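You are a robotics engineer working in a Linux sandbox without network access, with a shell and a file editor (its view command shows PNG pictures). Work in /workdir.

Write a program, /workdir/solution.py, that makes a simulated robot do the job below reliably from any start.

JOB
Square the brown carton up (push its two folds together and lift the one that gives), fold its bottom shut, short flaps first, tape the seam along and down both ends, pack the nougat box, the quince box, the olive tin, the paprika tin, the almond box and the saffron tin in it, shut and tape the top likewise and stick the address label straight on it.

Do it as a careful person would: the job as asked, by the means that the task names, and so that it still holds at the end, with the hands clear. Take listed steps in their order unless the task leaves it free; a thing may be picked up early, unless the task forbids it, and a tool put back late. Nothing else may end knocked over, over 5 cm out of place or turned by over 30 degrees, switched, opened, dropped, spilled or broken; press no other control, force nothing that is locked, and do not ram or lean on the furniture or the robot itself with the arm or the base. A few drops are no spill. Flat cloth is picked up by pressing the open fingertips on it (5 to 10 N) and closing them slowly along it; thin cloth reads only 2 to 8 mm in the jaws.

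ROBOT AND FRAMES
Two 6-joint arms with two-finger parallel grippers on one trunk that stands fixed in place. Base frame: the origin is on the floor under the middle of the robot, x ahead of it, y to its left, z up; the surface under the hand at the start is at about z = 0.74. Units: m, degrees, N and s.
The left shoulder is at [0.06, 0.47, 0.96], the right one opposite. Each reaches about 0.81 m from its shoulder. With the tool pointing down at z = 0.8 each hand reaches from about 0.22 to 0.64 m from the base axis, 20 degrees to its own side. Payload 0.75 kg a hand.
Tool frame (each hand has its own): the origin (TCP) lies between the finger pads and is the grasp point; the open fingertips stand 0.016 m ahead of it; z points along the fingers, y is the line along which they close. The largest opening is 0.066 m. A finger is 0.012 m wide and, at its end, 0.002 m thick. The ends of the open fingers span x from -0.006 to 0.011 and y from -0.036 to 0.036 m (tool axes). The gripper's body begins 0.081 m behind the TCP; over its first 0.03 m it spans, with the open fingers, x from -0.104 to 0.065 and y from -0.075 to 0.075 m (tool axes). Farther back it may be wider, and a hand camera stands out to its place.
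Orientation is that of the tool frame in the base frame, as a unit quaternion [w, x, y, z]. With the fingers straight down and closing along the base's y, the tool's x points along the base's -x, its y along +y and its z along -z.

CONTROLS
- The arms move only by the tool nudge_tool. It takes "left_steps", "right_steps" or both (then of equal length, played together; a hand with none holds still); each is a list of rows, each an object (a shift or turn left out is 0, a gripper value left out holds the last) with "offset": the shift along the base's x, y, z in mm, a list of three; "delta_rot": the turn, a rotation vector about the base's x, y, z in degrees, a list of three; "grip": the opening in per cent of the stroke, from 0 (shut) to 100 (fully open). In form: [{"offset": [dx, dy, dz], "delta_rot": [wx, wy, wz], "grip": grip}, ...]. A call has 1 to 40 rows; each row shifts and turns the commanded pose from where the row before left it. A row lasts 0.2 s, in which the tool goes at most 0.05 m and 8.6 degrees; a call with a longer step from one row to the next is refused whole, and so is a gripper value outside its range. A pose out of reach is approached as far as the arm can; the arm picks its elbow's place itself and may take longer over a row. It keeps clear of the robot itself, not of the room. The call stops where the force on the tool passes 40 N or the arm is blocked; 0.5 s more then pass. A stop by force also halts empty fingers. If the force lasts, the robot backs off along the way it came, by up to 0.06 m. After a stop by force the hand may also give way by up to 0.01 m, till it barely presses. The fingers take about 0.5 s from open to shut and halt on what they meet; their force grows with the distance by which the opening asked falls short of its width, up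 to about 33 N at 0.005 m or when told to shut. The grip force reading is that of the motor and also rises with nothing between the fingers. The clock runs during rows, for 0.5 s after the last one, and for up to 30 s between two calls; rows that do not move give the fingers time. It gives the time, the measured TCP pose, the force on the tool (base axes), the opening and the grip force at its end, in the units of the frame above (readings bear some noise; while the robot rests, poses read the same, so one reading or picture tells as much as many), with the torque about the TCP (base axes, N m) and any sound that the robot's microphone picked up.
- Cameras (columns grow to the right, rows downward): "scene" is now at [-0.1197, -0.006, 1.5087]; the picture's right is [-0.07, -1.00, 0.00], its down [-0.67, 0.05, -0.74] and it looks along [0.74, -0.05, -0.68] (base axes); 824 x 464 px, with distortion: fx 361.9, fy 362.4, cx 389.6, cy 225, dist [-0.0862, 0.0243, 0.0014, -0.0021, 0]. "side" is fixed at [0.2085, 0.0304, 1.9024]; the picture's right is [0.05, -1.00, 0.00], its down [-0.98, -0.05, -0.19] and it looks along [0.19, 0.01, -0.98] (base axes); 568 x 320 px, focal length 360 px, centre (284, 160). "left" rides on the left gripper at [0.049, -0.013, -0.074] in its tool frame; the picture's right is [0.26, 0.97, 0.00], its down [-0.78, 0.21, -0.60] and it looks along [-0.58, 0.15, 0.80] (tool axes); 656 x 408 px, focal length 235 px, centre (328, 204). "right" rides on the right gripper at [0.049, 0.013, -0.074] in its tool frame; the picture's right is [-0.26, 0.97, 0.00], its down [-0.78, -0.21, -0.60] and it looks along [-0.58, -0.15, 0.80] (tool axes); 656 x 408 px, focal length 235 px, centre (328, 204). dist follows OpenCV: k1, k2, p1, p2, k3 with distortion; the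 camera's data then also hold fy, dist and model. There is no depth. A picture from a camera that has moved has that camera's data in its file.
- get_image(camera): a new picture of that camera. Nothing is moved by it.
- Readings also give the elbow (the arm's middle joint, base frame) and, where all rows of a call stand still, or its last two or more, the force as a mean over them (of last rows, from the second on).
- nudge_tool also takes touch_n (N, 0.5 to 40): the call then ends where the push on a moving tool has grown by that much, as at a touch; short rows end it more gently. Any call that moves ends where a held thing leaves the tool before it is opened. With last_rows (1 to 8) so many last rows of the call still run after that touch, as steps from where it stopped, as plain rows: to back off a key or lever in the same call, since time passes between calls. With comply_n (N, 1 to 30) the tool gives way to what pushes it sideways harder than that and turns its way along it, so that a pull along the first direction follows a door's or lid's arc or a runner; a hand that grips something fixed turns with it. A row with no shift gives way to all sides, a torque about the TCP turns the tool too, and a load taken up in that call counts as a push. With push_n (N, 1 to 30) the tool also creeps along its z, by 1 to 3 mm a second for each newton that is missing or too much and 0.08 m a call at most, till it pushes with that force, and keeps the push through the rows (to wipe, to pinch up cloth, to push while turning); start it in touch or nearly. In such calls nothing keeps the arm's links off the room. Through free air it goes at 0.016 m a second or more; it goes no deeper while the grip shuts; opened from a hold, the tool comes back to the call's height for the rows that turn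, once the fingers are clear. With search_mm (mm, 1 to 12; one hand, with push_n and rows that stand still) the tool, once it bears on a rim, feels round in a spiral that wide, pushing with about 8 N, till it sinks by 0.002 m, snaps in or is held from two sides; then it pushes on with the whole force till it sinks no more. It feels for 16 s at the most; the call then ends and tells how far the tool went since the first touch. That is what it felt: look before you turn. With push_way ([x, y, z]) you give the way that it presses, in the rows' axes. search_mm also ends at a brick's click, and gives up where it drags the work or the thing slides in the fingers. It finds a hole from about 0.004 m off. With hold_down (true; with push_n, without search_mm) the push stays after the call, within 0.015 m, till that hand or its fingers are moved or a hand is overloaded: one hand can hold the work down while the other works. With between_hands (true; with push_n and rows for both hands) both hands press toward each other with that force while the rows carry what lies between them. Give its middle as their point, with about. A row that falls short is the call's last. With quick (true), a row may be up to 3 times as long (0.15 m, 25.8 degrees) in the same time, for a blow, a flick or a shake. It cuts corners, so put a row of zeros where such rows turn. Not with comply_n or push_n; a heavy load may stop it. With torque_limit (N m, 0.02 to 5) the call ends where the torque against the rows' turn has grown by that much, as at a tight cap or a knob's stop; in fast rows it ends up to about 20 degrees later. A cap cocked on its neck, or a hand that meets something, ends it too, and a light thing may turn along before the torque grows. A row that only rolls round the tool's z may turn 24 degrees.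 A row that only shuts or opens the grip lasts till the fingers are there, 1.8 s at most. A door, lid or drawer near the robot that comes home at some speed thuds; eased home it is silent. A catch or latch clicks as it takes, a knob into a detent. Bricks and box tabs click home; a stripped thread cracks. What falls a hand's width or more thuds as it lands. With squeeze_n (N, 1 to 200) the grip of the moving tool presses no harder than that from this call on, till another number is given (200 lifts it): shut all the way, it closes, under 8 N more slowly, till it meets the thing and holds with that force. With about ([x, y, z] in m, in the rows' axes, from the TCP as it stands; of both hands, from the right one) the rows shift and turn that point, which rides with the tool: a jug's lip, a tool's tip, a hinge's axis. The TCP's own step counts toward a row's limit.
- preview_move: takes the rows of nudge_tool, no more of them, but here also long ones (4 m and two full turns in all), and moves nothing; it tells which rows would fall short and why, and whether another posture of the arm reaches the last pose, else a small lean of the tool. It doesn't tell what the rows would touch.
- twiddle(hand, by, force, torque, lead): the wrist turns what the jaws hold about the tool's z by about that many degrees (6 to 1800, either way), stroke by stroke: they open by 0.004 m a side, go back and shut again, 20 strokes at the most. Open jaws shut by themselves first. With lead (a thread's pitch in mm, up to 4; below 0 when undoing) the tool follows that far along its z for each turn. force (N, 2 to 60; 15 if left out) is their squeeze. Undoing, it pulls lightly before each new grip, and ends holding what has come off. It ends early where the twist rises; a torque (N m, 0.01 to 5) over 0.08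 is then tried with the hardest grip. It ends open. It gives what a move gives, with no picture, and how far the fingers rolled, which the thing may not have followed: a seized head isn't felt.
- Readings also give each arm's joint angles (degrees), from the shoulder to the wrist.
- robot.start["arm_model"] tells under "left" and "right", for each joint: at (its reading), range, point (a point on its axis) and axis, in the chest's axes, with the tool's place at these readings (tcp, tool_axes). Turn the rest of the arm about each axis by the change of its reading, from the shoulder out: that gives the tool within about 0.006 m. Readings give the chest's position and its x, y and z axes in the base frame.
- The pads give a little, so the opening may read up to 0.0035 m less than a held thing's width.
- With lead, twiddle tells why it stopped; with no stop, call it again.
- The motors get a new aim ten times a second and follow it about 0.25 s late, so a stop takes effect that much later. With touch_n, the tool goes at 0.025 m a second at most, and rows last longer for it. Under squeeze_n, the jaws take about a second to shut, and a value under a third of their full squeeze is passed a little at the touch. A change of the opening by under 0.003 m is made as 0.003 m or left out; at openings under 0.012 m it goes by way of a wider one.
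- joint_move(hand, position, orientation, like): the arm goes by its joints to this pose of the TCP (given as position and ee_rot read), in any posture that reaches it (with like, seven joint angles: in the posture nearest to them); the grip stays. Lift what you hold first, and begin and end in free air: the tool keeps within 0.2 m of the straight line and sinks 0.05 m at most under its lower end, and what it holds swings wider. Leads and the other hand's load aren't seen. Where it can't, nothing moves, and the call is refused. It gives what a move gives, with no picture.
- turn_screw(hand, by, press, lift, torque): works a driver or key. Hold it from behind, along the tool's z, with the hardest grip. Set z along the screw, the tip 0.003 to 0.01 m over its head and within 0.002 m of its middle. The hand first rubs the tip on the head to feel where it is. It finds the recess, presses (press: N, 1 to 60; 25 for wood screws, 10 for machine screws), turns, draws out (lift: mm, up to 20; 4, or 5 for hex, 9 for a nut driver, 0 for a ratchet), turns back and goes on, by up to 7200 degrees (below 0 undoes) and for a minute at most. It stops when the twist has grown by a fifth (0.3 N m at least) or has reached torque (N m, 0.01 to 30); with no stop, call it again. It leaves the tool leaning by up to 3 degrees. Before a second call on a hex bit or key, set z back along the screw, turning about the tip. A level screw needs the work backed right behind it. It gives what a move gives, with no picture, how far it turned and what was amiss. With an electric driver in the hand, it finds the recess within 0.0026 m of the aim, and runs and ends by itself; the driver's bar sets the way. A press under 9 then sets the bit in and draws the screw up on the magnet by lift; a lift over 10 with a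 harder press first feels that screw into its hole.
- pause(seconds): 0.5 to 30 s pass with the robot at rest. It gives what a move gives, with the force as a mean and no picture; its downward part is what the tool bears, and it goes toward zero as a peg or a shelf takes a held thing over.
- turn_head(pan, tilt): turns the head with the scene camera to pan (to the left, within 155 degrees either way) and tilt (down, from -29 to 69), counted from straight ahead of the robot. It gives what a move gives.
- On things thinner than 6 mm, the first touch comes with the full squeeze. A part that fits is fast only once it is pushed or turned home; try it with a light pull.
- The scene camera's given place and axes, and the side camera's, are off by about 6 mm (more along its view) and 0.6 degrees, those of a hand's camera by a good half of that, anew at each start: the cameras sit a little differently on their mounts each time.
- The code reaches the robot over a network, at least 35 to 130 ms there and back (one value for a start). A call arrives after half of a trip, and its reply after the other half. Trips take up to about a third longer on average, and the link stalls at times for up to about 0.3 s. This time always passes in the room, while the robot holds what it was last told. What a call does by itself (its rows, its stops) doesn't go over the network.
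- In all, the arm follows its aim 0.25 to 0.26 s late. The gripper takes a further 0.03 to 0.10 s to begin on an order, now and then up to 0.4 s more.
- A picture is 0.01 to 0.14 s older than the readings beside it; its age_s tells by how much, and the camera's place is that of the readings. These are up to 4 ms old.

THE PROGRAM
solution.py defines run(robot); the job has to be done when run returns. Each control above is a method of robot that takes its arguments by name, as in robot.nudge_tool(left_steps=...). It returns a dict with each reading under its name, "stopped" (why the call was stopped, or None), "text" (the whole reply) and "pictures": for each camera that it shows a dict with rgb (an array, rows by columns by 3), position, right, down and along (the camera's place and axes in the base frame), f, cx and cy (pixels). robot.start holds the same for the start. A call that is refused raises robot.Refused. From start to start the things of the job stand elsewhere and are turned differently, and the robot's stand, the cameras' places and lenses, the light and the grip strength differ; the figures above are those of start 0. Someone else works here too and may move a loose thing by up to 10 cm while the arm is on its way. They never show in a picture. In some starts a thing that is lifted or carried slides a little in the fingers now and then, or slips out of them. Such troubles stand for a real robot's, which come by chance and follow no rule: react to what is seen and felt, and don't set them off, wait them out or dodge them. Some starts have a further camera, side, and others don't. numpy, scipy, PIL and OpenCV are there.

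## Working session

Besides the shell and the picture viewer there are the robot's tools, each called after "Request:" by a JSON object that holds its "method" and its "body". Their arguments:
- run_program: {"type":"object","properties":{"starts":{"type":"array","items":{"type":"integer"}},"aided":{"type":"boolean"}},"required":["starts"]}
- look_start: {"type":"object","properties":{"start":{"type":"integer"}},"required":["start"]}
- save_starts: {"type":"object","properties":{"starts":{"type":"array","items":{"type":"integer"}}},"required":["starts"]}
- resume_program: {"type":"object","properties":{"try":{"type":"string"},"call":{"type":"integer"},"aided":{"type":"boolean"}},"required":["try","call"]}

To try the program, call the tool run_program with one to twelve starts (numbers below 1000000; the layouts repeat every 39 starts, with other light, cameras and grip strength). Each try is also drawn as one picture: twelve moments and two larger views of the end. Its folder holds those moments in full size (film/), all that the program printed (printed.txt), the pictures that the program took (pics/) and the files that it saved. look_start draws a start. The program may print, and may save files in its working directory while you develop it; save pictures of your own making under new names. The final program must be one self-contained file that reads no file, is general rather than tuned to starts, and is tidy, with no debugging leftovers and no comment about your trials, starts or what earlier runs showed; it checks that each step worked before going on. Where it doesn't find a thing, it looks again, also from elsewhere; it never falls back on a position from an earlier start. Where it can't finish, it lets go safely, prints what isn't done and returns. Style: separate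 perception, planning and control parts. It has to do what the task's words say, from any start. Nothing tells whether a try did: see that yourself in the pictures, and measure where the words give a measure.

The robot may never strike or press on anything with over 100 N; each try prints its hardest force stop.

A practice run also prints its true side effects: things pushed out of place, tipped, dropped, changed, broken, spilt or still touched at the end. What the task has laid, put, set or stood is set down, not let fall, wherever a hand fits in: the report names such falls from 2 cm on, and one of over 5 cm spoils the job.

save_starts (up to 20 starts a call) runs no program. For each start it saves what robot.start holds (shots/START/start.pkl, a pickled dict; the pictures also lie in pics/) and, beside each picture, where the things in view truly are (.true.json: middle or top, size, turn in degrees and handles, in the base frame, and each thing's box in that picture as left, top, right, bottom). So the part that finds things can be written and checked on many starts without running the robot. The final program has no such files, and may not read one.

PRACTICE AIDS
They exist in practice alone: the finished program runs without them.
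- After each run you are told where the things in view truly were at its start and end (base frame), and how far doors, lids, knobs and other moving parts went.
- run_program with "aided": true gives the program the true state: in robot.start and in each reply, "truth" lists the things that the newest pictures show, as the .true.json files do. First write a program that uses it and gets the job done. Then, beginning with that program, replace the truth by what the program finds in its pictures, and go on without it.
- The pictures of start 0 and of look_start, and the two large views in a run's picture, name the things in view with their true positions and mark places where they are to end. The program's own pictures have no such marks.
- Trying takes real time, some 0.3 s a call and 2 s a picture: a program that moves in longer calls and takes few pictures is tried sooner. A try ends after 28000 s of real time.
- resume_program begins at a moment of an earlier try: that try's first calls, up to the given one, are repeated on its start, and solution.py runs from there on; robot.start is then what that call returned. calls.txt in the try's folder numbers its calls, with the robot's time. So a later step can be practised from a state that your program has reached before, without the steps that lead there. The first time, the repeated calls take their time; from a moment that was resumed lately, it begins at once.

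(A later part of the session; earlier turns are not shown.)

```bash
cd /workdir && cat src/c_things.py
```

```text
# ======================================================================================
# Perception: the things of the job
# ======================================================================================

LYING, ON_FLAPS, UPRIGHT = "lying", "on its flaps", "upright"
LENGTH, WIDTH, HEIGHT, CARD, FLAP = 0.21, 0.14, 0.096, 0.004, 0.071
FAR, LEFT, NEAR, RIGHT = range(4)


def brown(view):
    return view.tint(32, 8, 0.24, 0.62)


def card(view):
    """Once the carton stands open, the faces that look up may be bleached by the light."""
    return view.tint(34, 9, 0.16, 0.64)


class Carton:
    """The carton as a tube: x along its long walls, z toward the end that is being worked on.

    corner is the angle between the walls; flaps tells how far those of that end are folded in.
    """

    def __init__(self, x, y, yaw, corner, stance, flaps=(0, 0, 0, 0)):
        self.numbers, self.stance, self.flaps = vec(x, y, yaw, corner), stance, np.array(flaps, float)
        self.yaw, self.corner, self.u = yaw, corner, heading(yaw)
        self.w = cross(Z, self.u)
        if stance == LYING:
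            self.pose = Pose(vec(x, y, TABLE + CARD + WIDTH / 2 * sind(corner)), frame(-self.w, x=self.u))
        else:
            self.pose = Pose(vec(x, y, TABLE + HEIGHT / 2 + (FLAP if stance == ON_FLAPS else CARD / 2)), rot_z(yaw))
        self.middle = self.pose.p
        self.top = self.middle + Z * (HEIGHT + CARD) / 2

    def moved(self, numbers):
        return Carton(*numbers, *self.numbers[len(numbers):], self.stance, self.flaps)

    def with_flaps(self, angles):
        return Carton(*self.numbers, self.stance, [angles.get(side, old) for side, old in enumerate(self.flaps)])

    def facing(self, yaw):
        """The same standing carton, with its x the way that is nearer to yaw."""
        halves = round((yaw - self.yaw) / 180)
        return Carton(*self.numbers + (0, 0, 180 * halves, 0), self.stance, np.roll(self.flaps, 2 * halves))

    def wall(self, side):
        """The middle of a wall, with its y outward."""
        slant = heading(self.corner)
        centre, along = (slant * WIDTH / 2, X) if side % 2 else (X * LENGTH / 2, -slant)
        sign = 1 if side < 2 else -1
        out = cross(Z, along)
        return self.pose @ Pose(sign * (centre + out * CARD / 2), np.column_stack([sign * along, sign * out, Z]))

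    def hinge(self, side, end=1):
        """The middle of a flap's crease, with its y outward and its z along the unfolded flap."""
        return self.wall(side) @ Pose(Z * end * (HEIGHT / 2 - (0 if side % 2 else CARD)), np.diag([end, 1.0, end]))

    def flap(self, side, angle, end=1):
        pose = self.hinge(side, end) @ Pose(np.zeros(3), rot_x(angle)) @ Pose(Z * (FLAP + 0.001) / 2, np.eye(3))
        return Box(pose, ((LENGTH if side % 2 else WIDTH) / 2 - 0.0025, CARD / 2, (FLAP - 0.001) / 2))

    def parts(self):
        """The four flaps of the working end, the walls, and the other flaps."""
        return ([self.flap(side, self.flaps[side]) for side in range(4)]
                + [Box(self.wall(side), ((LENGTH if side % 2 else WIDTH) / 2, CARD / 2, HEIGHT / 2)) for side in range(4)]
                + ([self.flap(side, 90, -1) for side in (LEFT, RIGHT)] if self.stance == UPRIGHT else
                   [self.flap(side, 0, -1) for side in range(4)]))

    def model(self, numbers):
        return self.moved(numbers).parts()


def find_flat_carton(view):
    """The flat carton anywhere before the robot, and how sure that is."""
    flat = Carton(0.42, 0.05, 0, 2, LYING)
    rough, _ = match(view, brown(view), flat.model, flat.middle, 0.25, range(-180, 0, 6), 0.006)
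    place, backing = fit(flat.model, rough, (0.02, 0.02, 6), [view], brown, (8, 5, 3))
    return flat.moved(place), backing


def by_its_creases(flat, views):
    """The flat carton turned so that its x points to the fold that gives, as the slots of its upper side tell."""
    def darkness(carton, view):
        uv = view.project(carton.pose @ np.array([(-0.035 + dx, 0.004, z) for dx in (-0.012, -0.002, 0, 0.002, 0.012)
                                                  for z in (-0.1, -0.085, -0.07, 0.07, 0.085, 0.1)])).reshape(5, -1, 2)
        shade = sample(view.rgb.mean(2), uv)
        return ((np.minimum(shade[0], shade[4]) - shade[1:4].min(0)) * sample(view.clear, uv).min(0)).sum()

    return max((flat, flat.moved(flat.numbers + (0, 0, 180, 0))), key=lambda c: sum(darkness(c, view) for view in views))


def evidence(carton, view, tint):
    """How much of this carton's edges the view shows, less what it lacks; edges that coincide count once."""
    outline = Outline(carton.parts(), view).search(2, tint)
    _, cell, crowd = np.unique(np.int32(outline.uv // 3), axis=0, return_inverse=True, return_counts=True)
    return ((np.minimum(outline.strength, 0.6) * np.exp(-outline.offset ** 2 / 2.5) - 0.12) / crowd[cell.ravel()]).sum()


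def find_carton(expected, view, radius, flaps=None):
    """The carton within radius of where it is expected, and how sure that is.

    flaps: for each side whose flap may have moved, the least and the greatest angle.
    """
    colour = brown if expected.corner < 15 else card
    tint, flaps, turn = colour(view), flaps or {}, min(90, 15 + 400 * radius)
    place, _ = match(view, tint, expected.model, expected.middle, radius, expected.yaw + np.arange(-turn, turn + 1, 4), 0.004)
    x, _ = fit(expected.model, np.r_[place, expected.corner], (0.008, 0.008, 4, 1.5), [view], colour, (6, 4, 3))
    carton = expected.moved(x)
    spread = np.r_[0.004, 0.004, 2, 1.5, [5 if side in flaps else 2 for side in range(4)]]
    for _ in range(2 if flaps else 1):
        for side, (least, most) in flaps.items():
            carton = max((carton.with_flaps({side: a}) for a in np.arange(most, least - 1, -4)),
                         key=lambda c: evidence(c, view, tint) - 0.02 * abs(c.flaps[side] - expected.flaps[side]))
        x, backing = fit(lambda x: Carton(*x[:4], expected.stance, x[4:]).parts(), np.r_[carton.numbers, carton.flaps],
                         spread, [view], colour, (3, 2, 2), prior=np.r_[carton.numbers[:3], expected.corner, carton.flaps])
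        carton = Carton(*x[:4], expected.stance, x[4:])
    return carton, backing


def find_lying_carton(expected, view):
    """The carton on its side, however far it stands open."""
    def score(corner):
        guess = Carton(*expected.numbers[:3], corner, LYING)
        place, likeness = match(view, brown(view), guess.model, guess.middle, 0.1, guess.yaw + np.arange(-24, 25, 6), 0.005)
        return likeness, guess.moved(place)

    guesses = sorted(map(score, (2, 20, 40, 55, 70, 85, 100)), key=lambda item: -item[0])
    return max((find_carton(guess, view, 0.01) for _, guess in guesses[:3]), key=lambda item: item[1])


GOODS = {  # size, and hue, its tolerance and least saturation
    "nougat box": ((0.100, 0.042, 0.024), None),
    "quince box": ((0.066, 0.046, 0.034), (29, 8, 0.54)),
    "olive tin": ((0.066, 0.044, 0.030), (92, 20, 0.25)),
    "paprika tin": ((0.050, 0.036, 0.040), (3, 10, 0.45)),
    "almond box": ((0.060, 0.040, 0.036), (-145, 15, 0.35)),
    "saffron tin": ((0.042, 0.034, 0.024), (50, 7, 0.55)),
}
BOARD = vec(0.2, 0.3, 0.01)


def lying_box(size, foot):
    """The model of a box that stands level; a fourth number, if any, raises it."""
    return lambda x: [Box(Pose(vec(x[0], x[1], foot + size[2] / 2 + sum(x[3:])), rot_z(x[2])), np.array(size) / 2)]


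def pale_wood(view):
    return view.tint(41, 7, 0.12, 0.31)


def lettered_cream(view):
    """Pale, with dark lettering near."""
    stroke = disc(max(2, 0.007 * view.focal[0] / (view.pose.p[2] - TABLE)))
    paper = cv2.morphologyEx(view.rgb, cv2.MORPH_CLOSE, stroke)
    light = paper.max(2)
    pale = ramp((light - paper.min(2)) / (light + 0.03), 0.19, 0.11) * ramp(light, 0.6, 0.8)
    ink = ramp((paper - view.rgb).mean(2) / (light + 0.03), 0.08, 0.2) * cv2.erode(pale, disc(1))
    return np.float32(pale * ramp(cv2.blur(cv2.dilate(ink, stroke), (2 * len(stroke) - 1,) * 2), 0.05, 0.4))


def goods_tint(name, view):
    colour = GOODS[name][1]
    return colour and view.tint(*colour)


def yaw_of(pose):
    return atan2d(pose.R[1, 0], pose.R[0, 0])


def find_goods(name, view, middle, radius, foot, size=None):
    """One of the goods as a box, and how sure that is."""
    size, tint = size or GOODS[name][0], goods_tint(name, view)
    model = lying_box(size, foot)
    sought = lying_box((*size[:2], 0), foot + size[2]) if tint is None else model
    likeness, place = lettered_cream(view) if tint is None else tint, middle
    for span in (radius, 0.02):
        place, score = match(view, likeness, sought, vec(*place[:2], foot + size[2]), span, range(0, 180, 6), 0.002)
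    place, backing = fit(model, place, (0.005, 0.005, 6), [view], lambda view: tint, (4, 3, 2))
    return model(place)[0], min(2 * score, 0.3 + backing)


def box_close_up(box, view, screens=()):
    """A box that is roughly known, by its edges alone: from near, glare takes its colours."""
    model = lying_box(2 * box.half, box.pose.p[2] - box.half[2])
    place, score = match_edges(view, model, vec(*box.pose.p[:2], yaw_of(box.pose)), 0.03, 48, screens)
    place, _ = fit(model, place, (0.003, 0.003, 4), [view], None, (3, 2), screens=screens)
    return model(place)[0], score


def find_board(view):
    model = lying_box(BOARD, TABLE)
    wares = np.max([goods_tint(name, view) for name in GOODS if GOODS[name][1]], axis=0)
    likeness = np.maximum(pale_wood(view), 0.8 * wares)
    place, score = match(view, likeness, model, vec(0.48, 0.38, TABLE), 0.25, range(0, 180, 5), 0.005)
    place, _ = fit(model, place, (0.01, 0.01, 5), [view], pale_wood, (5, 3))
    return model(place), 2 * score


ROLLER = 0.012
GUN_HEIGHT = TABLE + 0.029
GUN_CENTRE = vec(-0.141, 0.049, 0)
GUN_BALLS = np.array([(0, 0, 0, 0.027), (-0.041, 0.015, 0, 0.034), (-0.105, 0.058, 0, 0.06), (-0.161, 0.032, 0, 0.035)]
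                     + [(x, 0.032, 0, 0.019) for x in (-0.21, -0.245, -0.28)])


def gun_parts(pose):
    """The hub, handle and roll of the tape gun: its origin is in the roller, x to the nose, y to the roll."""
    def at(*place):
        return pose @ Pose(vec(*place), np.eye(3))

    return [Cylinder(at(-0.105, 0.058, 0), 0.038, 0.0255), Box(at(-0.229, 0.032, 0), (0.0645, 0.009, 0.0155)),
            Cylinder(at(-0.105, 0.058, 0), 0.054, 0.025)]


def whole_gun(pose):
    return gun_parts(pose) + [Box(pose @ Pose(vec(-0.086, 0.009, 0), np.eye(3)), (0.098, 0.025, 0.029))]


def lying_gun(x):
    """The gun's pose on the table, from the place of its middle."""
    return Pose(vec(x[0], x[1], GUN_HEIGHT), rot_z(x[2])) @ Pose(-GUN_CENTRE, np.eye(3))


def gun_green(view):
    return view.tint(145, 25, 0.17)


def gun_colours(view):
    return np.maximum(gun_green(view), view.tint(30, 9, 0.46))


def find_gun(view, middle, radius):
    def greens(x):
        hub, handle, _ = gun_parts(lying_gun(x))
        return [Cylinder(hub.pose + Z * hub.half[2], hub.half[0], 0), handle]

    place = middle
    for span, yaws in ((radius, range(-180, 180, 8)), (0.02, None)):
        place, score = match(view, gun_green(view), greens, vec(*place[:2], GUN_HEIGHT + 0.02), span,
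                             yaws or place[2] + np.arange(-8, 9, 2))
    return gun_close_up(lying_gun(place), view)[0], 1.5 * score


def gun_close_up(gun, view):
    """The lying gun whose place is known to a centimetre or two."""
    reach = 0.022 * view.focal[0] / norm(view.pose.p - gun.p)
    place, _ = fit(lambda x: gun_parts(lying_gun(x)), vec(*(gun @ GUN_CENTRE)[:2], yaw_of(gun)), (0.008, 0.008, 4), [view],
                   gun_colours, np.geomspace(reach, 2, 5).round().astype(int))
    return lying_gun(place), support(gun_parts(lying_gun(place)), [view])


GUN_PLATE = [(-0.182, 0.0125), (0.002, -0.008), (0.004, 0.005), (-0.071, 0.07), (-0.182, 0.07)]


def held_gun_parts(pose):
    """From aside, the side plate, the roller and the tape that leads to it show too."""
    return gun_parts(pose) + [Sheet(pose - pose.R[:, 2] * 0.028, GUN_PLATE), Cylinder(pose, ROLLER, 0.025),
                              Box(pose @ Pose(vec(-0.034, 0.037, 0), rot_z(-63.6)), (0.05, 0, 0.025))]


def find_held_gun(gun, held_at, view, screens):
    """The gun, which may have slid and twisted about this point of its handle, and how sure that is."""
    def slid(x):
        return gun @ Pose(held_at + x[:3], from_rotvec(x[3:])) @ Pose(-held_at, np.eye(3))

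    def model(x):
        return held_gun_parts(slid(x))

    gauge, outline = edge_gauge(view, 1.0), Outline(model(np.zeros(6)), view, screens=screens)
    if len(outline.uv) < 30:
        return gun, 0
    small = [(slide, 0, rise, -lever * skew, twist, lever) for slide in np.arange(-0.008, 0.013, 0.004) for rise in (-0.003, 0, 0.003)
             for twist in np.arange(-9, 9.1, 1.5) for lever in np.arange(-6, 6.1, 1.5) for skew in (0, 1)]
    large = [(slide, 0, rise, 0, twist, lever) for slide in np.arange(-0.008, 0.029, 0.006) for rise in np.arange(-0.039, 0.01, 0.004)
             for twist in np.arange(-25, 25.1, 2) for lever in (-2, 1)]
    slips, points = np.array(small + large), gun.inverse() @ outline.points - held_at
    turns = Rotation.from_rotvec(slips[:, 3:], degrees=True).as_matrix()
    places = gun @ (points @ turns.transpose(0, 2, 1) + held_at + slips[:, None, :3])
    scores, handle = gauge(outline, places), outline.rim & (outline.index == 1)
    if handle.sum() > 3:
        green, uv, out = gun_green(view), view.project(places[:, handle]), outline.normal[handle] * 2
        scores = scores + 0.3 * (sample(green, uv - out) - sample(green, uv + out)).mean(1)
    best = (scores - np.minimum(0.02 * ((slips / (0.004, 1, 0.003, 6, 4, 3)) ** 2).sum(1), 0.15)).argmax()
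    x, _ = fit(model, slips[best], (0.003, 0.001, 0.002, 1.5, 2, 2), [view], None, (2, 2), screens=screens)
    return slid(x), scores[best]


def tape_contrast(view, middle, along, across):
    """How much the colour of a patch on the seam differs from that of the card on both its sides."""
    grid = np.stack(np.meshgrid(np.linspace(-0.004, 0.004, 4), np.linspace(-0.007, 0.007, 7)), -1) @ np.array([along, across])
    shades = [np.log(np.median(sample(view.rgb, view.project(middle + across * aside + grid)), (0, 1)) + 0.02)
              for aside in (-0.046, -0.009, 0.009, 0.046)]
    step = (shades[1] + shades[2] - shades[0] - shades[3]) / 2
    return norm(step - step.mean())


def tape_on_lid(carton, view):
    """Glare may hide a part of it."""
    return np.median([tape_contrast(view, carton.top + carton.u * along, carton.u, carton.w) for along in np.linspace(-0.09, 0.09, 7)])


def tape_on_end(carton, view, side):
    wall = carton.wall(side)
    return min(tape_contrast(view, wall @ vec(0, CARD / 2, HEIGHT / 2 - depth), Z, wall.R[:, 0]) for depth in (0.018, 0.03))


LABEL = vec(0.09, 0.06, 0)
LABEL_HEIGHT = TABLE + 0.0755
FEEDER = vec(0.1086, 0.118, 0.074)


def feeder_parts(x):
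    """The label and the feeder under it, from the label's middle and the way into the feeder."""
    label = Pose(vec(x[0], x[1], LABEL_HEIGHT), rot_z(x[2]))
    return [Box(label, LABEL / 2), Box(label @ Pose(vec(0.0425, 0, -0.0385), np.eye(3)), FEEDER / 2)]


def slate(view):
    bluish = np.maximum(ramp(view.saturation, 0.25, 0.15), ramp(np.abs(wrap(view.hue + 140)), 45, 30))
    return np.float32(ramp(view.value, 0.74, 0.6) * bluish)


def find_feeder(views, middle, radius):
    view, place = views[0], middle
    for span in (radius, 0.02):
        place, score = match(view, slate(view), feeder_parts, vec(*place[:2], LABEL_HEIGHT), span, range(-84, 85, 6), unlike=1)
    body = feeder_parts(place)[1].pose.p
    guesses = [vec(*(body - 0.0425 * heading(yaw))[:2], yaw) for yaw in place[2] + vec(0, 90, -90) if abs(yaw) < 100]
    place, _ = max((match_edges(view, feeder_parts, guess, 0.024, 12) for guess in guesses), key=lambda item: item[1])
    place, backing = fit(feeder_parts, place, (0.004, 0.004, 4), views, None, (4, 3, 2))
    return feeder_parts(place), min(2 * score, 0.3 + backing)


def leaflet_parts(x):
    """The leaflet on its stand, from the middle of its foot."""
    foot = Pose(vec(x[0], x[1], TABLE), rot_z(x[2]) @ rot_y(33))
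    return [Box(foot @ Pose(Z * 0.158, np.eye(3)), (0.003, 0.21, 0.158))]


def find_leaflet(view):
    """By its rows of drawings on white."""
    stroke = disc(0.036 * view.focal[0])
    paper = cv2.morphologyEx(view.rgb.min(2), cv2.MORPH_CLOSE, stroke)
    drawn = ramp(paper - view.rgb.min(2), 0.15, 0.3)
    likeness = np.float32(ramp(paper, 0.6, 0.75) * ramp(cv2.morphologyEx(drawn, cv2.MORPH_CLOSE, stroke), 0.2, 0.6))
    place = vec(0.66, 0.05)
    for radius in (0.25, 0.08, 0.03):
        place, score = match(view, likeness, leaflet_parts, vec(*place[:2], TABLE), radius, range(-30, 31, 6), 0.008)
    place, _ = fit(leaflet_parts, place, (0.02, 0.02, 5), [view], None, (8, 5, 3))
    return leaflet_parts(place), 2 * score
```

```bash
cd /workdir && sed -n 330,356p src/g_job.py; cat src/b_vision.py
```

```text
        self.see_carton(radius=0.04)

    def fold_short_flaps(self):
        opening = 0.03 if self.carton.stance == ON_FLAPS else 0
        for _ in range(3):
            strokes = self.line_up(lambda: {h: [overfolding(self.carton, h, short_side(self.carton, h))] for h in HANDS},
                                   self.see_carton, both(opening))
            self.follow(strokes, 1, 2)
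            self.body.settle(*HANDS)
            self.work(strokes, 2, 9, step=0.006)
            self.body.insist(*HANDS)
            self.hold(15)
            self.work(strokes, 9, -1, step=0.01)
            self.follow(strokes, -1)
            self.note_carton(self.carton.with_flaps({FAR: 80, NEAR: 80}))
            self.park(*HANDS)
            self.see_carton({FAR: (-20, 100), NEAR: (-20, 100)})
            if min(self.carton.flaps[[FAR, NEAR]]) > 81:
                return
        raise Failure("the short flaps do not stay folded")

    def shift_to(self, goal):
        for _ in range(4):
            self.note_carton(self.carton.facing(goal.yaw))
            if norm(self.carton.middle - goal.middle) < 0.012 and abs(self.carton.yaw - goal.yaw) < 5:
                return
            strokes = self.line_up(lambda: {"left": shifting(self.carton, goal)}, self.see_carton, {"left": 0.03})

# ======================================================================================
# Perception: pictures, and fitting boxes and cylinders to what they show
# ======================================================================================

TABLE = 0.74


def ramp(value, zero, one):
    return np.clip((value - zero) / (one - zero), 0, 1)


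def sample(image, uv):
    """The picture's values at places given as rows by columns by 2; zero outside it."""
    uv = np.clip(uv, -99, 9999).astype(np.float32)
    return cv2.remap(image, uv[..., 0], uv[..., 1], cv2.INTER_LINEAR)


def disc(radius):
    return cv2.getStructuringElement(cv2.MORPH_ELLIPSE, (2 * int(radius) + 1,) * 2)


class View:
    """A picture, balanced on the white table, and the place of its camera."""

    def __init__(self, name, picture):
        self.name, self.picture = name, picture
        self.told = Pose(picture["position"], frame(picture["along"], x=np.array(picture["right"], float)))
        self.pose = self.told
        self.joints = None
        self.focal = vec(picture["f"], picture.get("fy", picture["f"]))
        self.centre = vec(picture["cx"], picture["cy"]) - 0.5
        self.distortion = np.array(picture.get("dist", np.zeros(5)), float)
        self.rgb = picture["rgb"].astype(np.float32)
        self.clear = np.ones(self.rgb.shape[:2], np.float32)
        self.rgb /= self.white()
        r, g, b = cv2.split(cv2.GaussianBlur(self.rgb, (0, 0), 0.7))
        self.value = np.maximum(np.maximum(r, g), b)
        self.saturation = (self.value - np.minimum(np.minimum(r, g), b)) / (self.value + 0.03)
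        self.hue = atan2d((g - b) * 0.866, r - (g + b) / 2)

    def white(self):
        table = np.stack(np.meshgrid(np.linspace(0.3, 0.6, 30), np.linspace(-0.6, 0.6, 90), [TABLE]), -1)[:, :, 0]
        for pixels in (sample(self.rgb, self.project(table)).reshape(-1, 3), self.rgb[::4, ::4].reshape(-1, 3)):
            pixels = pixels[pixels.min(1) > np.maximum(0.8 * pixels.max(1), 110)]
            if len(pixels) > 100:
                bluish = pixels[:, 2] / pixels[:, 0]
                pixels = pixels[bluish >= np.percentile(bluish, 30)]
                return np.median(pixels[pixels.min(1) >= np.median(pixels.min(1))], 0)
        return np.float32(215)

    def project(self, points, pose=None):
        local = (pose or self.pose).inverse() @ points
        flat = local[..., :2] / np.maximum(local[..., 2:], 1e-3)
        if self.distortion.any():
            k1, k2, p1, p2, _ = self.distortion
            square = np.minimum((flat ** 2).sum(-1, keepdims=True), 4)
            skew = 2 * (flat @ (p2, p1))[..., None]
            flat = flat * (1 + k1 * square + k2 * square ** 2 + skew) + square * (p2, p1)
        return flat * self.focal + self.centre

    def hide(self, balls):
        """Marks where the robot, given as balls (x, y, z, radius), is in the picture."""
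        height, width = self.clear.shape
        uv = np.stack(np.meshgrid(np.arange(1.5, width, 4), np.arange(1.5, height, 4)), -1)
        flat = cv2.undistortPoints(((uv - self.centre) / self.focal).reshape(-1, 1, 2), np.eye(3), self.distortion)
        rays = np.c_[flat[:, 0], np.ones(len(flat))]
        rays /= np.linalg.norm(rays, axis=1, keepdims=True)
        middles = self.pose.inverse() @ balls[:, :3]
        grazing = (middles ** 2).sum(1) - balls[:, 3] ** 2
        hit = (rays @ middles[grazing > 0].T > np.sqrt(grazing[grazing > 0])).any(1)
        self.clear = cv2.resize(np.float32(~hit).reshape(uv.shape[:2]), (width, height))

    def tint(self, hue, width, least, most=2.0):
        """How well each pixel has this hue, and a saturation between least and most."""
        return np.float32(ramp(np.abs(wrap(self.hue - hue)), width + 5, width - 1)
                          * ramp(self.saturation, least - 0.05, least + 0.05)
                          * ramp(self.saturation, most + 0.05, most - 0.05))

    def on_plane(self, image, middle, radius, cell):
        """The picture as seen from above on the level plane through middle: x along rows, y down."""
        steps = np.arange(-round(radius / cell), round(radius / cell) + 1) * cell
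        uv = self.project(np.stack(np.meshgrid(steps, steps, [0]), -1)[:, :, 0] + middle)
        return sample(image, uv) * sample(self.clear, uv)


class Box:
    """A box with these half sizes."""
    CORNERS = np.array(list(itertools.product((-1, 1), repeat=3)), float)
    EDGES = [(np.eye(3)[a], np.eye(3)[(a + 1) % 3] * i, np.eye(3)[(a + 2) % 3] * j)
             for a in range(3) for i in (-1, 1) for j in (-1, 1)]

    def __init__(self, pose, half):
        self.pose, self.half = pose, np.array(half, float)

    def corners(self):
        return self.pose @ (self.CORNERS * self.half)

    def edges(self, eye, step):
        """In its own axes, for an eye there: points on the edges in sight, their direction, and the way out."""
        found = [np.zeros((0, 9))]
        for along, one, other in self.EDGES:
            facing = sum(eye @ side > abs(self.half @ side) for side in (one, other))
            count = int(2 * (self.half @ along) / step)
            if count and (facing == 1 or facing == 2 and self.half.min() > 0.004):
                middle = (one + other) * self.half
                out = unit(cross(along, middle - eye) if facing == 1 else one + other)
                points = middle + np.outer((np.arange(count) + 0.5) / count * 2 - 1, along * self.half)
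                found.append(np.c_[points, np.tile(np.r_[along, out * np.sign(out @ middle)], (count, 1))])
        return np.split(np.concatenate(found), 3, axis=1)

    def blocks(self, eye, points, beyond=False):
        """Which rays from the eye meet it before their point (or, with beyond, anywhere)."""
        start, way = (eye - self.pose.p) @ self.pose.R, (points - eye) @ self.pose.R + 1e-12
        near, far = (-self.half - start) / way, (self.half - start) / way
        enters, leaves = np.minimum(near, far).max(1), np.maximum(near, far).min(1)
        return (enters < leaves) & (leaves > 0) & (beyond | (enters < 1))

    def distance(self, points):
        outside = np.abs(self.pose.inverse() @ points) - self.half
        return np.linalg.norm(np.maximum(outside, 0), axis=-1) + np.minimum(outside.max(-1), 0)


class Cylinder(Box):
    """A cylinder about its z."""
    CORNERS = np.array([(cosd(a), sind(a), z) for a in range(0, 360, 20) for z in (-1, 1)])

    def __init__(self, pose, radius, half_height):
        super().__init__(pose, (radius, radius, half_height))

    def edges(self, eye, step):
        radius, _, height = self.half
        angles = np.linspace(0, 360, max(8, int(2 * np.pi * radius / step)), endpoint=False)
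        out = np.c_[cosd(angles), sind(angles), 0 * angles]
        found = []
        for end in (-1, 1):
            rim, along = out * radius + Z * end * height, np.cross(Z, out)
            way = np.cross(along, rim - eye)
            way *= np.sign((way * rim).sum(1, keepdims=True)) / np.linalg.norm(way, axis=1, keepdims=True)
            found.append(np.c_[rim, along, way][(end * eye[2] > height) | (out @ eye > radius)])
            grazing = np.degrees(np.arccos(radius / max(norm(eye[:2]), radius)))
            side = heading(atan2d(eye[1], eye[0]) + end * grazing)
            found += [np.r_[side * radius + Z * z, Z, side][None] for z in np.arange(step - height, height, step)]
        return np.split(np.concatenate(found), 3, axis=1)

    def blocks(self, eye, points, beyond=False):
        start, way = (eye - self.pose.p) @ self.pose.R, (points - eye) @ self.pose.R + 1e-12
        square = (way[:, :2] ** 2).sum(1)
        nearest = -(way[:, :2] @ start[:2]) / square
        chord = np.sqrt(np.maximum(nearest ** 2 - (start[:2] @ start[:2] - self.half[0] ** 2) / square, 0))
        low, high = np.sort([(-self.half[2] - start[2]) / way[:, 2], (self.half[2] - start[2]) / way[:, 2]], axis=0)
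        enters, leaves = np.maximum(low, nearest - chord), np.minimum(high, nearest + chord)
        return (enters < leaves) & (leaves > 0) & (beyond | (enters < 1))

    def distance(self, points):
        local = self.pose.inverse() @ points
        outside = np.stack([np.linalg.norm(local[..., :2], axis=-1), np.abs(local[..., 2])], -1) - self.half[1:]
        return np.linalg.norm(np.maximum(outside, 0), axis=-1) + np.minimum(outside.max(-1), 0)


class Sheet:
    """A flat convex polygon, given anticlockwise in its own x and y."""

    def __init__(self, pose, polygon):
        self.pose, self.starts = pose, np.c_[polygon, np.zeros(len(polygon))]
        self.sides = np.roll(self.starts, -1, 0) - self.starts

    def edges(self, eye, step):
        found = []
        for start, side in zip(self.starts, self.sides):
            out = unit(cross(side, start - eye))
            found += [np.r_[start + unit(side) * length, unit(side), out * np.sign(out @ cross(side, Z))]
                      for length in np.arange(step / 2, norm(side), step)]
        return np.split(np.array(found), 3, axis=1)

    def blocks(self, eye, points, beyond=False):
        start, way = (eye - self.pose.p) @ self.pose.R, (points - eye) @ self.pose.R + 1e-12
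        part = -start[2] / way[:, 2]
        inside = np.cross(self.sides, (start + way * part[:, None])[:, None] - self.starts)[..., 2].min(1) > 0
        return inside & (beyond | (part < 1))


class Edge:
    """A straight piece of an outline, with the way out of the thing."""

    def __init__(self, start, end, out):
        self.pose, self.length = Pose(start, frame(end - start, x=out)), norm(end - start)

    def edges(self, eye, step):
        out = unit(cross(Z, eye))
        along = np.linspace(0.1, 0.9, 12)[:, None] * Z * self.length
        return along, 0 * along + Z, 0 * along + out * np.sign(out[0])

    def blocks(self, eye, points, beyond=False):
        return np.zeros(len(points), bool)


class Outline:
    """Points on the edges of some parts that a view should show, and the edges found near them."""

    def __init__(self, parts, view, only=None, screens=()):
        eye, rows = view.pose.p, []
        for i in range(len(parts)) if only is None else only:
            pose = parts[i].pose
            local, along, out = parts[i].edges(pose.inverse() @ eye, max(4 * norm(pose.p - eye) / view.focal[0], 0.003))
            rows.append(np.c_[np.full(len(local), i), local, pose @ local, along @ pose.R.T, out @ pose.R.T])
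        index, local, points, along, out = np.split(np.concatenate(rows), [1, 4, 7, 10], axis=1)
        uv = view.project(points)
        tangent = view.project(points + along * 1e-4) - uv
        normal = tangent[:, ::-1] * (1, -1) / (np.linalg.norm(tangent, axis=1, keepdims=True) + 1e-12)
        normal *= np.sign(((view.project(points + out * 1e-4) - uv) * normal).sum(1, keepdims=True))
        keep = (points - eye) @ view.pose.R[:, 2] > 0.02
        if len(uv):
            keep &= sample(view.clear, uv[None])[0] > 0.99
        keep &= ~np.any([part.blocks(eye, points + out * 0.0012) for part in [*parts, *screens]], axis=0)
        self.view, self.index, self.local = view, index[keep, 0].astype(int), local[keep]
        self.points, self.uv, self.normal = points[keep], uv[keep], normal[keep]
        self.rim = ~np.any([part.blocks(eye, (points + out * 0.003)[keep], True) for part in parts], axis=0)
        self.offset, self.strength = np.zeros((2, keep.sum()))

    def search(self, reach, tint=None):
        """Seeks within reach pixels across each edge: on the rim for the end of the tint, else for any step."""
        if not len(self.uv):
            return self
        steps = np.arange(-reach - 3, reach + 4)
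        across = self.uv[:, None] + self.normal[:, None] * steps[:, None]
        lines = [across + self.normal[:, None, ::-1] * (side, -side) for side in (-1.3, 0, 1.3)]
        colour = sum(sample(self.view.rgb, line) for line in lines) / 3

        def step_in(values):
            return (values[:, 4:-2] + values[:, 5:-1] - values[:, 2:-4] - values[:, 1:-5]) / 2

        change = step_in(colour)
        strength = np.linalg.norm(change, axis=2) / (colour[:, 3:-3].mean(2) + 0.25) * 2.5
        if tint is not None:
            fading = -step_in(sum(sample(tint, line) for line in lines) / 3)
            strength = np.where(self.rim[:, None], fading * (1 + 0.2 * np.tanh(strength)), strength * (reach <= 4))
            change = change - 0.85 * change.mean(2, keepdims=True) * self.rim[:, None, None]
        strength = strength * (sample(self.view.clear, across)[:, 3:-3] > 0.99)
        best = (strength * (1 - 0.35 * np.abs(steps[3:-3]) / (reach + 1))).argmax(1)
        rows = np.arange(len(best))
        window = colour[rows[:, None], best[:, None] + np.arange(7)]
        slope = np.maximum(np.einsum("nsc,nc->ns", np.diff(window, axis=1), change[rows, best]), 0) ** 2 + 1e-12
        self.offset = best - reach + slope @ np.arange(-2.5, 3) / slope.sum(1)
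        self.strength = np.minimum(strength[rows, best], 1)
        return self

    def misses(self, parts, pose=None):
        """How many pixels each point, as these parts have it, lies off the edge found for it."""
        axes, places = np.array([part.pose.R for part in parts]), np.array([part.pose.p for part in parts])
        points = places[self.index] + np.einsum("nij,nj->ni", axes[self.index], self.local)
        return ((self.view.project(points, pose) - self.uv) * self.normal).sum(1) - self.offset


def fit(model, guess, spread, views, tint=None, reaches=(10, 6, 3, 2), cameras=None, screens=(), prior=None):
    """Adjusts the numbers of a model till its edges lie on those in the views.

    model turns the numbers into parts, cameras (if given) into the views' poses; spread tells how
    far each may be off. Returns them and the share of the rim that was found where it should be.
    """
    x, spread = np.array(guess, float), np.array(spread, float)
    prior = x.copy() if prior is None else prior
    tints = [tint and tint(view) for view in views]

    def misses(x):
        parts, poses = model(x), cameras(x) if cameras else [None] * len(views)
        return np.concatenate([outline.misses(parts, pose) for outline, pose in zip(outlines, poses)])

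    for reach in reaches:
        for view, pose in zip(views, cameras(x) if cameras else ()):
            view.pose = pose
        outlines = [Outline(model(x), view, screens=screens).search(reach, t) for view, t in zip(views, tints)]
        trust = ramp(np.concatenate([outline.strength for outline in outlines]), 0.15, 0.5)
        left = misses(x)
        slopes = np.array([(misses(x + d * 1e-3) - left) / 1e-3 for d in np.diag(spread)]).T
        move = np.zeros(len(x))
        for scale in np.linspace(max(reach / 2, 0.7), max(reach / 6, 0.7), 6):
            weighted = slopes.T * trust / (1 + ((left + slopes @ move) / scale) ** 2) / (4 + scale ** 2)
            move = -np.linalg.solve(weighted @ slopes + np.eye(len(x)), weighted @ left + (x - prior) / spread)
        x = x + move * spread
    for view, pose in zip(views, cameras(x) if cameras else ()):
        view.pose = pose
    return x, support(model(x), views, tint, screens)


def support(parts, views, tint=None, screens=()):
    """The share of the parts' rim that the views show where it should be."""
    outlines = [Outline(parts, view, screens=screens).search(3, tint and tint(view)) for view in views]
    found = sum((o.rim & (o.strength > 0.25) & (np.abs(o.offset) < 1.5)).sum() for o in outlines)
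    return found / max(sum(o.rim.sum() for o in outlines), 20)


def match(view, likeness, model, middle, radius, yaws, cell=0.003, unlike=0):
    """Seeks a thing within radius of middle, by its likeness in each pixel.

    model turns (x, y, yaw) into parts, of which the first so many are unlike the thing.
    Returns the best (x, y, yaw) and its score, 1 at best.
    """
    eye, shadows = view.pose.p, []
    for yaw in yaws:
        rays = [part.corners() - eye for part in model(vec(*middle[:2], yaw))]
        shadows.append([(eye + r * (middle[2] - eye[2]) / np.minimum(r[:, 2:], -0.02) - middle)[:, :2] for r in rays])
    border = 0.012
    half = int(np.ceil((max(np.abs(s).max() for shadow in shadows for s in shadow) + border) / cell)) + 1
    seen = view.on_plane(2 * likeness - 1, middle, (round(radius / cell) + half) * cell, cell)
    best = (-9.0, None)
    for yaw, shadow in zip(yaws, shadows):
        inside = np.zeros((2 * half + 1,) * 2, np.float32)
        for i, points in reversed(list(enumerate(shadow))):
            cv2.fillConvexPoly(inside, cv2.convexHull(np.int32((points / cell + half) * 16)), int(i >= unlike), shift=4)
        ring = cv2.dilate(inside, disc(border / cell)) - inside
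        scores = cv2.matchTemplate(seen, 0.6 * inside / inside.sum() - 0.4 * ring / ring.sum(), cv2.TM_CCORR)
        _, score, _, place = cv2.minMaxLoc(scores)
        if score > best[0]:
            best = (score, vec(*(middle[:2] + (np.array(place) - len(scores) // 2) * cell), yaw))
    return best[1], best[0]


def edge_gauge(view, blur):
    """A function that tells how well an outline lies on edges of the picture, for each set of places of its points."""
    soft = np.log(cv2.GaussianBlur(view.rgb, (0, 0), blur) + 0.15)
    slopes = [cv2.Sobel(soft, -1, 1 - k, k) * view.clear[..., None] * blur / 8 for k in (0, 1)]

    def gauge(outline, places):
        uv = view.project(places)
        across, along = (np.linalg.norm(sum(sample(slopes[k], uv) * way[:, k:k + 1] for k in (0, 1)), axis=2)
                         for way in (outline.normal, outline.normal[:, ::-1] * (1, -1)))
        return np.clip((across - along) / 0.1, -0.3, 1).mean(1)
    return gauge


def match_edges(view, model, guess, radius, turn, screens=(), cell=0.002):
    """The (x, y, yaw) near the guess at which the model's edges lie best on edges of the picture."""
    gauge = edge_gauge(view, max(0.6 * cell * view.focal[0] / norm(view.pose.p - model(guess)[0].pose.p), 0.8))
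    steps = np.arange(-radius, radius + 1e-6, cell)
    shifts = np.array([(x, y, 0) for x in steps for y in steps])
    best = (-1.0, guess)
    for yaw in guess[2] + np.arange(-turn, turn + 1, 4):
        outline = Outline(model(vec(*guess[:2], yaw)), view, screens=screens)
        if len(outline.uv) > 10:
            scores = gauge(outline, outline.points + shifts[:, None])
            if scores.max() > best[0]:
                best = (scores.max(), vec(*(guess[:2] + shifts[scores.argmax(), :2]), yaw))
    return best[1], best[0]
```

```bash
cd /workdir && cat src/e_plan.py | sed -n 1,300p
```

```text
# ======================================================================================
# Planning: room to move, postures and routes
# ======================================================================================

PARK = {h: inverse(h, Pose(SHOULDER[h] + vec(0.27, 0, 0.1), DOWN)) for h in HANDS}
OTHER = {"left": "right", "right": "left"}


def block(low, high):
    return Box(Pose((vec(*low) + high) / 2, np.eye(3)), (vec(*high) - low) / 2)


class Room:
    """What the arms have to keep clear of: the parts of each thing."""

    def __init__(self):
        self.things = {"table": [block((-1, -2, 0), (2, 2, TABLE))],
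                       "platform": [block((-0.3, -0.7, 0), (PLATFORM_FRONT - 0.01, 0.7, PLATFORM_TOP - 0.01))],
                       "leaflet": [block((0.58, -0.25, 0), (0.9, 0.3, 0.95))]}

    def gaps(self, balls, but=()):
        """For each ball, how far it keeps from everything."""
        return np.min([part.distance(balls[:, :3]) for name, parts in self.things.items() if name not in but
                       for part in parts], axis=0) - balls[:, 3]


def between(balls, others):
    """For each ball, how far it keeps from the others."""
    apart = np.linalg.norm(balls[:, None, :3] - others[:, :3], axis=2) - others[:, 3]
    return apart.min(1) - balls[:, 3]


def raised(hand, q, height):
    """A posture like q with the hand that much higher, or as near to that as the arm comes."""
    higher = inverse(hand, forward(hand, q) + Z * height, q)
    if joint_margin(higher) > 0 and np.abs(higher - q).max() < 40 and abs(higher[4]) > 14 and higher[4] * q[4] > 0:
        return higher
    return q - vec(0, np.degrees(height / 0.4), 0, 0, 0, 0)


def route(hand, start, end, gap_at):
    """Postures that lead from start to end; gap_at tells how much room a list of postures has."""
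    wanted = min(0.025, gap_at([start]) - 0.002, gap_at([end]) - 0.002)
    home = np.r_[PARK[hand][:3], (start[3:] + end[3:]) / 2]
    home[4] = np.sign(end[4]) * max(abs(home[4]), 30)
    ways = [[raised(hand, start, a)] * (a > 0) + middle + [raised(hand, end, b)] * (b > 0) + [end]
            for middle in ([], [home])
            for a, b in ((0, 0), (0.04, 0), (0, 0.04), (0.04, 0.04), (0.1, 0), (0, 0.1), (0.1, 0.1), (0.2, 0.2))]
    best = (-1, None)
    for way in ways:
        gap = gap_at([q for a, b in zip([start] + way, way) for q in joint_path(hand, a, b)])
        if gap >= wanted:
            return way
        best = max(best, (gap, way), key=lambda item: item[0])
    if best[0] < min(wanted, 0) - 0.004:
        raise Failure(f"the {hand} arm finds no free way")
    return best[1]


def viewpoints(hand, mount, points, heights, offsets, gap_at, aside=0):
    """Postures whose hand camera has most of the points in the part of its picture that the fingers leave free."""
    sight, target, found = frame(mount.R @ vec(0, -0.42, 1), x=X), np.mean(points, axis=0), []
    for height, offset, around, roll in itertools.product(heights, offsets, range(0, 360, 60), range(0, 360, 30)):
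        eye = target + aside + heading(around + roll / 6) * offset + Z * height
        R = frame(target - eye, x=heading(roll)) @ sight.T
        q = inverse(hand, Pose(eye - R @ mount.p, R))
        if joint_margin(q) > 8 and q[4] > 20 and q[2] > 30 and abs(q[3]) < 100 and abs(q[5]) < 165 and gap_at([q]) > 0.035:
            x, y, z = ((points - eye) @ R @ mount.R).T
            found.append((((np.abs(x) < 1.25 * z) & (np.abs(y + 0.43 * z) < 0.38 * z)).sum(), q))
    return [q for count, q in found if count == max(count for count, _ in found)]


def shortest_tour(start, postures):
    tour, left = [start], list(postures)
    while left:
        tour.append(left.pop(int(np.argmin([np.abs(q - tour[-1]).max() for q in left]))))
    return tour[1:]


# A stroke is a list of stops of one tool: its pose, and the force and torque that it exerts there.

def wrench(force, lever=(0, 0, 0)):
    """A force that the tool exerts at this offset from the TCP, with its torque."""
    return np.r_[force, cross(lever, force)]


def stop(pose, force=0 * Z):
    return pose, wrench(force, pose.R[:, 2] * TIP)


def rate(hand, stroke, gap_at, flipped=False):
    """The least margin along a stroke, in degrees and millimetres alike, and its first posture."""
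    q = inverse(hand, stroke[0][0])
    postures = [flip(q) if flipped and q is not None else q]
    for pose, _ in stroke[1:]:
        postures.append(None if postures[-1] is None else inverse(hand, pose, postures[-1]))
    if postures[-1] is None:
        return -99.0, None
    joints = min(min(joint_margin(q), abs(q[4]) - 10, q[2] - 30) for q in postures)
    return min(joints, 1000 * gap_at(postures)), postures[0]


def best_stroke(hand, strokes, gap_at, near, flips=(False,), enough=12):
    """The margin, index and first posture of the best of these strokes; earlier ones are preferred."""
    rated = [(*rate(hand, stroke, gap_at, flipped), i) for i, stroke in enumerate(strokes) for flipped in flips]
    margin, q, i = max(rated, key=lambda r: -99 if r[1] is None else
                       min(r[0], enough) - 0.01 * np.abs(r[1] - near).max() - 3 * r[2] / len(strokes))
    return margin, i, q


def leaning(toward, tilt):
    """The direction that points down, and by tilt toward a level direction."""
    return -Z * cosd(tilt) + toward * sind(tilt)


def within_reach(hand, point, z):
    """z, leant away from the shoulder till the wrist is well within reach."""
    away = unit((point - SHOULDER[hand]) * (1, 1, 0))
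    for _ in range(60):
        if norm(point - z * (HAND_LENGTH + TIP) - SHOULDER[hand]) < 0.575:
            break
        z = unit(z + away * 0.02)
    return z


def at_edge(point, R, x):
    """The tool's pose that has this point on the fingertips' end, so far along the tool's x."""
    return Pose(point - R @ vec(x, 0, TIP), R)


BACK_EDGE, TIP_MIDDLE, FRONT_EDGE = -0.006, 0.0025, 0.011


def part_way(carton, goal, part):
    return carton.moved(carton.numbers[:3] + (goal.numbers[:3] - carton.numbers[:3]) * part)


# ======================================================================================
# Planning: the strokes that square the carton up, stand it, fold it and turn it over
# ======================================================================================

def dragging(carton, goal):
    """Both hands press on the flat carton and take it along; they let go after stop -3."""
    strokes = {h: [] for h in HANDS}
    for hand, side in zip(HANDS, (1, -1)):
        R = frame(leaning(-Y * side, 8), y=Y)
        spots = [c.middle + heading(90 + c.yaw - (carton.yaw + goal.yaw) / 2) * side * 0.09
                 for c in (part_way(carton, goal, part) for part in np.linspace(0, 1, 5))]
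        poses = [at_edge(spot + Z * 0.004, R, TIP_MIDDLE) for spot in spots]
        force = unit(spots[-1] - spots[0]) * 2 - Z * 6
        strokes[hand] = ([stop(poses[0] + Z * 0.06), stop(poses[0] + Z * 0.012), stop(poses[0]), stop(poses[0], -Z * 6)]
                         + [stop(pose, force) for pose in poses[1:]] + [stop(poses[-1] + Z * 0.003), stop(poses[-1] + Z * 0.06)])
    return strokes


def fold_tools(carton, corner):
    """The tools' axes for pushing on the two folds."""
    left, right = 17 + min(70, 45 * np.clip((corner - 30) / 80, 0, 2)), 20 + 25 * np.clip((corner - 30) / 60, 0, 1)
    return frame(leaning(carton.u, left), y=carton.w), frame(leaning(-carton.u, right), y=-carton.w)


def popping(carton):
    """Both hands come down beside the flat carton's folds and push; from stop 5 on the right one lifts its fold."""
    u, (left, right) = carton.u, fold_tools(carton, 0)
    low = carton.middle * (1, 1, 0) - u * 0.177 + Z * (TABLE + 0.0055)
    strokes = {"left": [stop(at_edge(low - u * 0.01 + Z * z, left, BACK_EDGE)) for z in (0.07, 0.015, 0)],
               "right": [stop(at_edge(low + u * 0.364 + Z * (z + 0.003), right, BACK_EDGE)) for z in (0.07, 0.015, 0)]}
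    for slope, force in ((0.5, 0), (0.5, 6), (2, 8), (4, 10), (6, 12), (8, 14), (10, 16), (12, 18)):
        way = u * cosd(slope) + Z * sind(slope)
        strokes["left"].append(stop(at_edge(low, left, BACK_EDGE), way * force))
        strokes["right"].append(stop(at_edge(low + way * 0.354, right, BACK_EDGE), -way * force))
    return strokes


def squeezing(carton, stops):
    """Both hands on the two sharp folds, through these stops: the corner's angle, how far they press in, how hard."""
    u, strokes = carton.u, {h: [] for h in HANDS}
    for corner, lead, force in stops:
        slope = np.interp(corner, (max(45, carton.corner), 120, 140), (0, 24, 30))
        foot = (carton.middle * (1, 1, 0) + Z * (TABLE + 0.0035)
                + u * (LENGTH / 2 - WIDTH / 2 * cosd(carton.corner) + 0.05 * (cosd(carton.corner) - cosd(corner))))
        low = foot + LENGTH * (Z * sind(slope) - u * cosd(slope))
        high = foot + WIDTH * (u * cosd(corner - slope) + Z * sind(corner - slope))
        way, (left, right) = unit(high - low), fold_tools(carton, corner)
        strokes["left"].append(stop(at_edge(low - u * 0.003 + Z * 0.002 + way * lead, left, BACK_EDGE), way * force))
        strokes["right"].append(stop(at_edge(high + u * 0.003 - way * lead, right, BACK_EDGE), -way * force))
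    return strokes


def standing_up(carton, goal):
    """Ways for the right hand to pinch the lying carton's upper near flap and tip the carton onto its far ones."""
    strokes = []
    for skew in (25, 10, 40):
        poses = []
        for part in np.linspace(0, 1, 13):
            R = rot_z(carton.yaw + (goal.yaw - carton.yaw) * part ** 2) @ rot_x(90 - 90 * part)
            pose = Pose(carton.middle + (goal.middle - carton.middle) * part, R)
            lowest = pose @ vec(0, -(WIDTH + CARD) / 2, -HEIGHT / 2 - FLAP)
            pose = pose + Z * (TABLE + 0.002 * cosd(90 * part) + 0.004 * sind(180 * part) - lowest[2])
            bend = max(0, 12 - 72 * part)
            way = vec(0, -sind(bend), -cosd(bend))
            hinge = vec(0.02, WIDTH / 2 * sind(carton.corner) + CARD / 2, HEIGHT / 2 + 0.001)
            poses.append(pose @ Pose(hinge - way * 0.052, frame(way * cosd(skew) - X * sind(skew), x=X)))
        under, back = poses[0] - Z * 0.009, -poses[0].R[:, 2]
        strokes.append([stop(p) for p in [under + back * 0.045 + Z * 0.01, under, *poses, poses[-1] - poses[-1].R[:, 2] * 0.05]])
    return strokes


def shifting(carton, goal):
    """Ways to pinch a raised long flap and slide the carton by it."""
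    strokes = []
    for side, roll in itertools.product((LEFT, RIGHT), (1, -1)):
        poses = [c.hinge(side) @ Pose(Z * 0.057, frame(-Z, y=roll * Y))
                 for c in (part_way(carton, goal, part) for part in np.linspace(0, 1, 9))]
        strokes.append([stop(p) for p in [poses[0] + Z * 0.045, poses[0], *(p + Z * 0.002 for p in poses), poses[-1] + Z * 0.045]])
    return strokes


SHORT_CREASE, LONG_CREASE = 0.0028, 0.0058  # N m per degree


def folding(carton, side, stops, axes, way=1, pressing=True):
    """Fingertips that fold a flap in (or out, with way -1) through these stops of angle and radius.

    axes gives the tool's axes from the angle and the point of touch.
    """
    hinge, stroke = carton.hinge(side), []
    ahead, stiffness = -way * hinge.R[:, 1], (LONG_CREASE if side % 2 else SHORT_CREASE) * pressing
    for angle, radius in stops:
        along, face = Z * cosd(angle) + ahead * sind(angle), Z * sind(angle) - ahead * cosd(angle)
        point = hinge.p + Z * 0.001 + along * radius
        R = axes(angle, point)
        lean = atan2d(R[:, 2] @ ahead, -R[2, 2])
        if angle < -lean:  # then the flap's edge rides on the side of the fingers
            point, face = point + (along + R[:, 2]) * (0.07 - radius), -Z * sind(lean) - ahead * cosd(lean)
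        thickness = 0.0015 + 0.0085 * abs(face @ R[:, 0]) + 0.002 * abs(face @ R[:, 1])
        moment = stiffness * np.clip(angle - way * carton.flaps[side], 0, 0.22 * max(angle, 0) + 24)
        stroke.append(stop(at_edge(point + face * thickness, R, TIP_MIDDLE), -face * moment / radius))
    return stroke


def led_in(stroke, *offsets):
    """The stroke, after stops at these offsets from its first."""
    return [stop(stroke[0][0] + offset) for offset in offsets] + stroke


def short_side(carton, hand):
    """The short flap that lies toward this hand's side."""
    return FAR if (carton.u[1] > 0) == (hand == "left") else NEAR


def overfolding(carton, hand, side):
    """A short flap is folded well past shut, so that it stays near shut, and let back; the hold is at stop 8."""
    out = carton.hinge(side).R[:, 1]
    if carton.stance == ON_FLAPS:
        deepest, radii = 143, (0.052, 0.05, 0.045, 0.035, 0.026, 0.024, 0.024)

        def axes(angle, point):
            return frame(within_reach(hand, point, leaning(-out, np.interp(angle, (0, 100), (20, 5)))), x=-out)
    else:
        deepest, radii = 137, (0.055, 0.055, 0.055, 0.048, 0.04, 0.04, 0.042)

        def axes(angle, point):
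            if side == FAR:
                return frame(within_reach(hand, point, leaning(-carton.w, 20)), x=carton.w)
            return frame(within_reach(hand, point, leaning(-out, 22)), x=-out)

    first = min(carton.flaps[side], 85)
    angles = np.maximum((first, 20, 45, 65, 90, 110, deepest), first)
    stops = [(a, np.interp(a, (0, 20, 45, 65, 90, 110, deepest), radii)) for a in angles]
    back = folding(carton, side, [(a, radii[4]) for a in (110, 80, 60)], axes, pressing=False)
    clear = (out * cosd(first) + Z * sind(first)) * 0.018
    return led_in(folding(carton, side, stops, axes), clear + Z * 0.04, clear) + back + [stop(back[-1][0] + Z * 0.07)]


def splaying(carton, hand):
    """A long flap is bent outward, out of the way, and let back; the hold is at stop 10."""
    side = LEFT if hand == "left" else RIGHT
    out = carton.hinge(side).R[:, 1]

    def axes(angle, point):
        return frame(within_reach(hand, point, leaning(-out, 25)), x=carton.w)

    first = min(-carton.flaps[side], 60)
    stroke = folding(carton, side, [(a, 0.052) for a in np.linspace(first, 120, 9)], axes, -1)
    back = folding(carton, side, [(a, 0.052) for a in (105, 85, 65)], axes, -1, False)
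    clear = (Z * sind(first) - out * cosd(first)) * 0.014
    return led_in(stroke, clear + Z * 0.04, clear) + back + [stop(back[-1][0] + Z * 0.06)]


def closing(carton, hand):
    """Ways to fold a long flap shut."""
    side, strokes = LEFT if hand == "left" else RIGHT, []
    out, first = carton.hinge(side).R[:, 1], carton.flaps[side] - 2
    for skew in (0, 12, 25):
        R = frame(leaning(-out * cosd(skew) + carton.u * sind(skew), 45), x=-Z)
        stroke = folding(carton, side, [(a, 0.052) for a in np.linspace(first, 90, 12)], lambda angle, point: R)
        clear = out * 0.02 + Z * 0.015 * (first > 20)
        back = clear - R[:, 2] * 0.035
```

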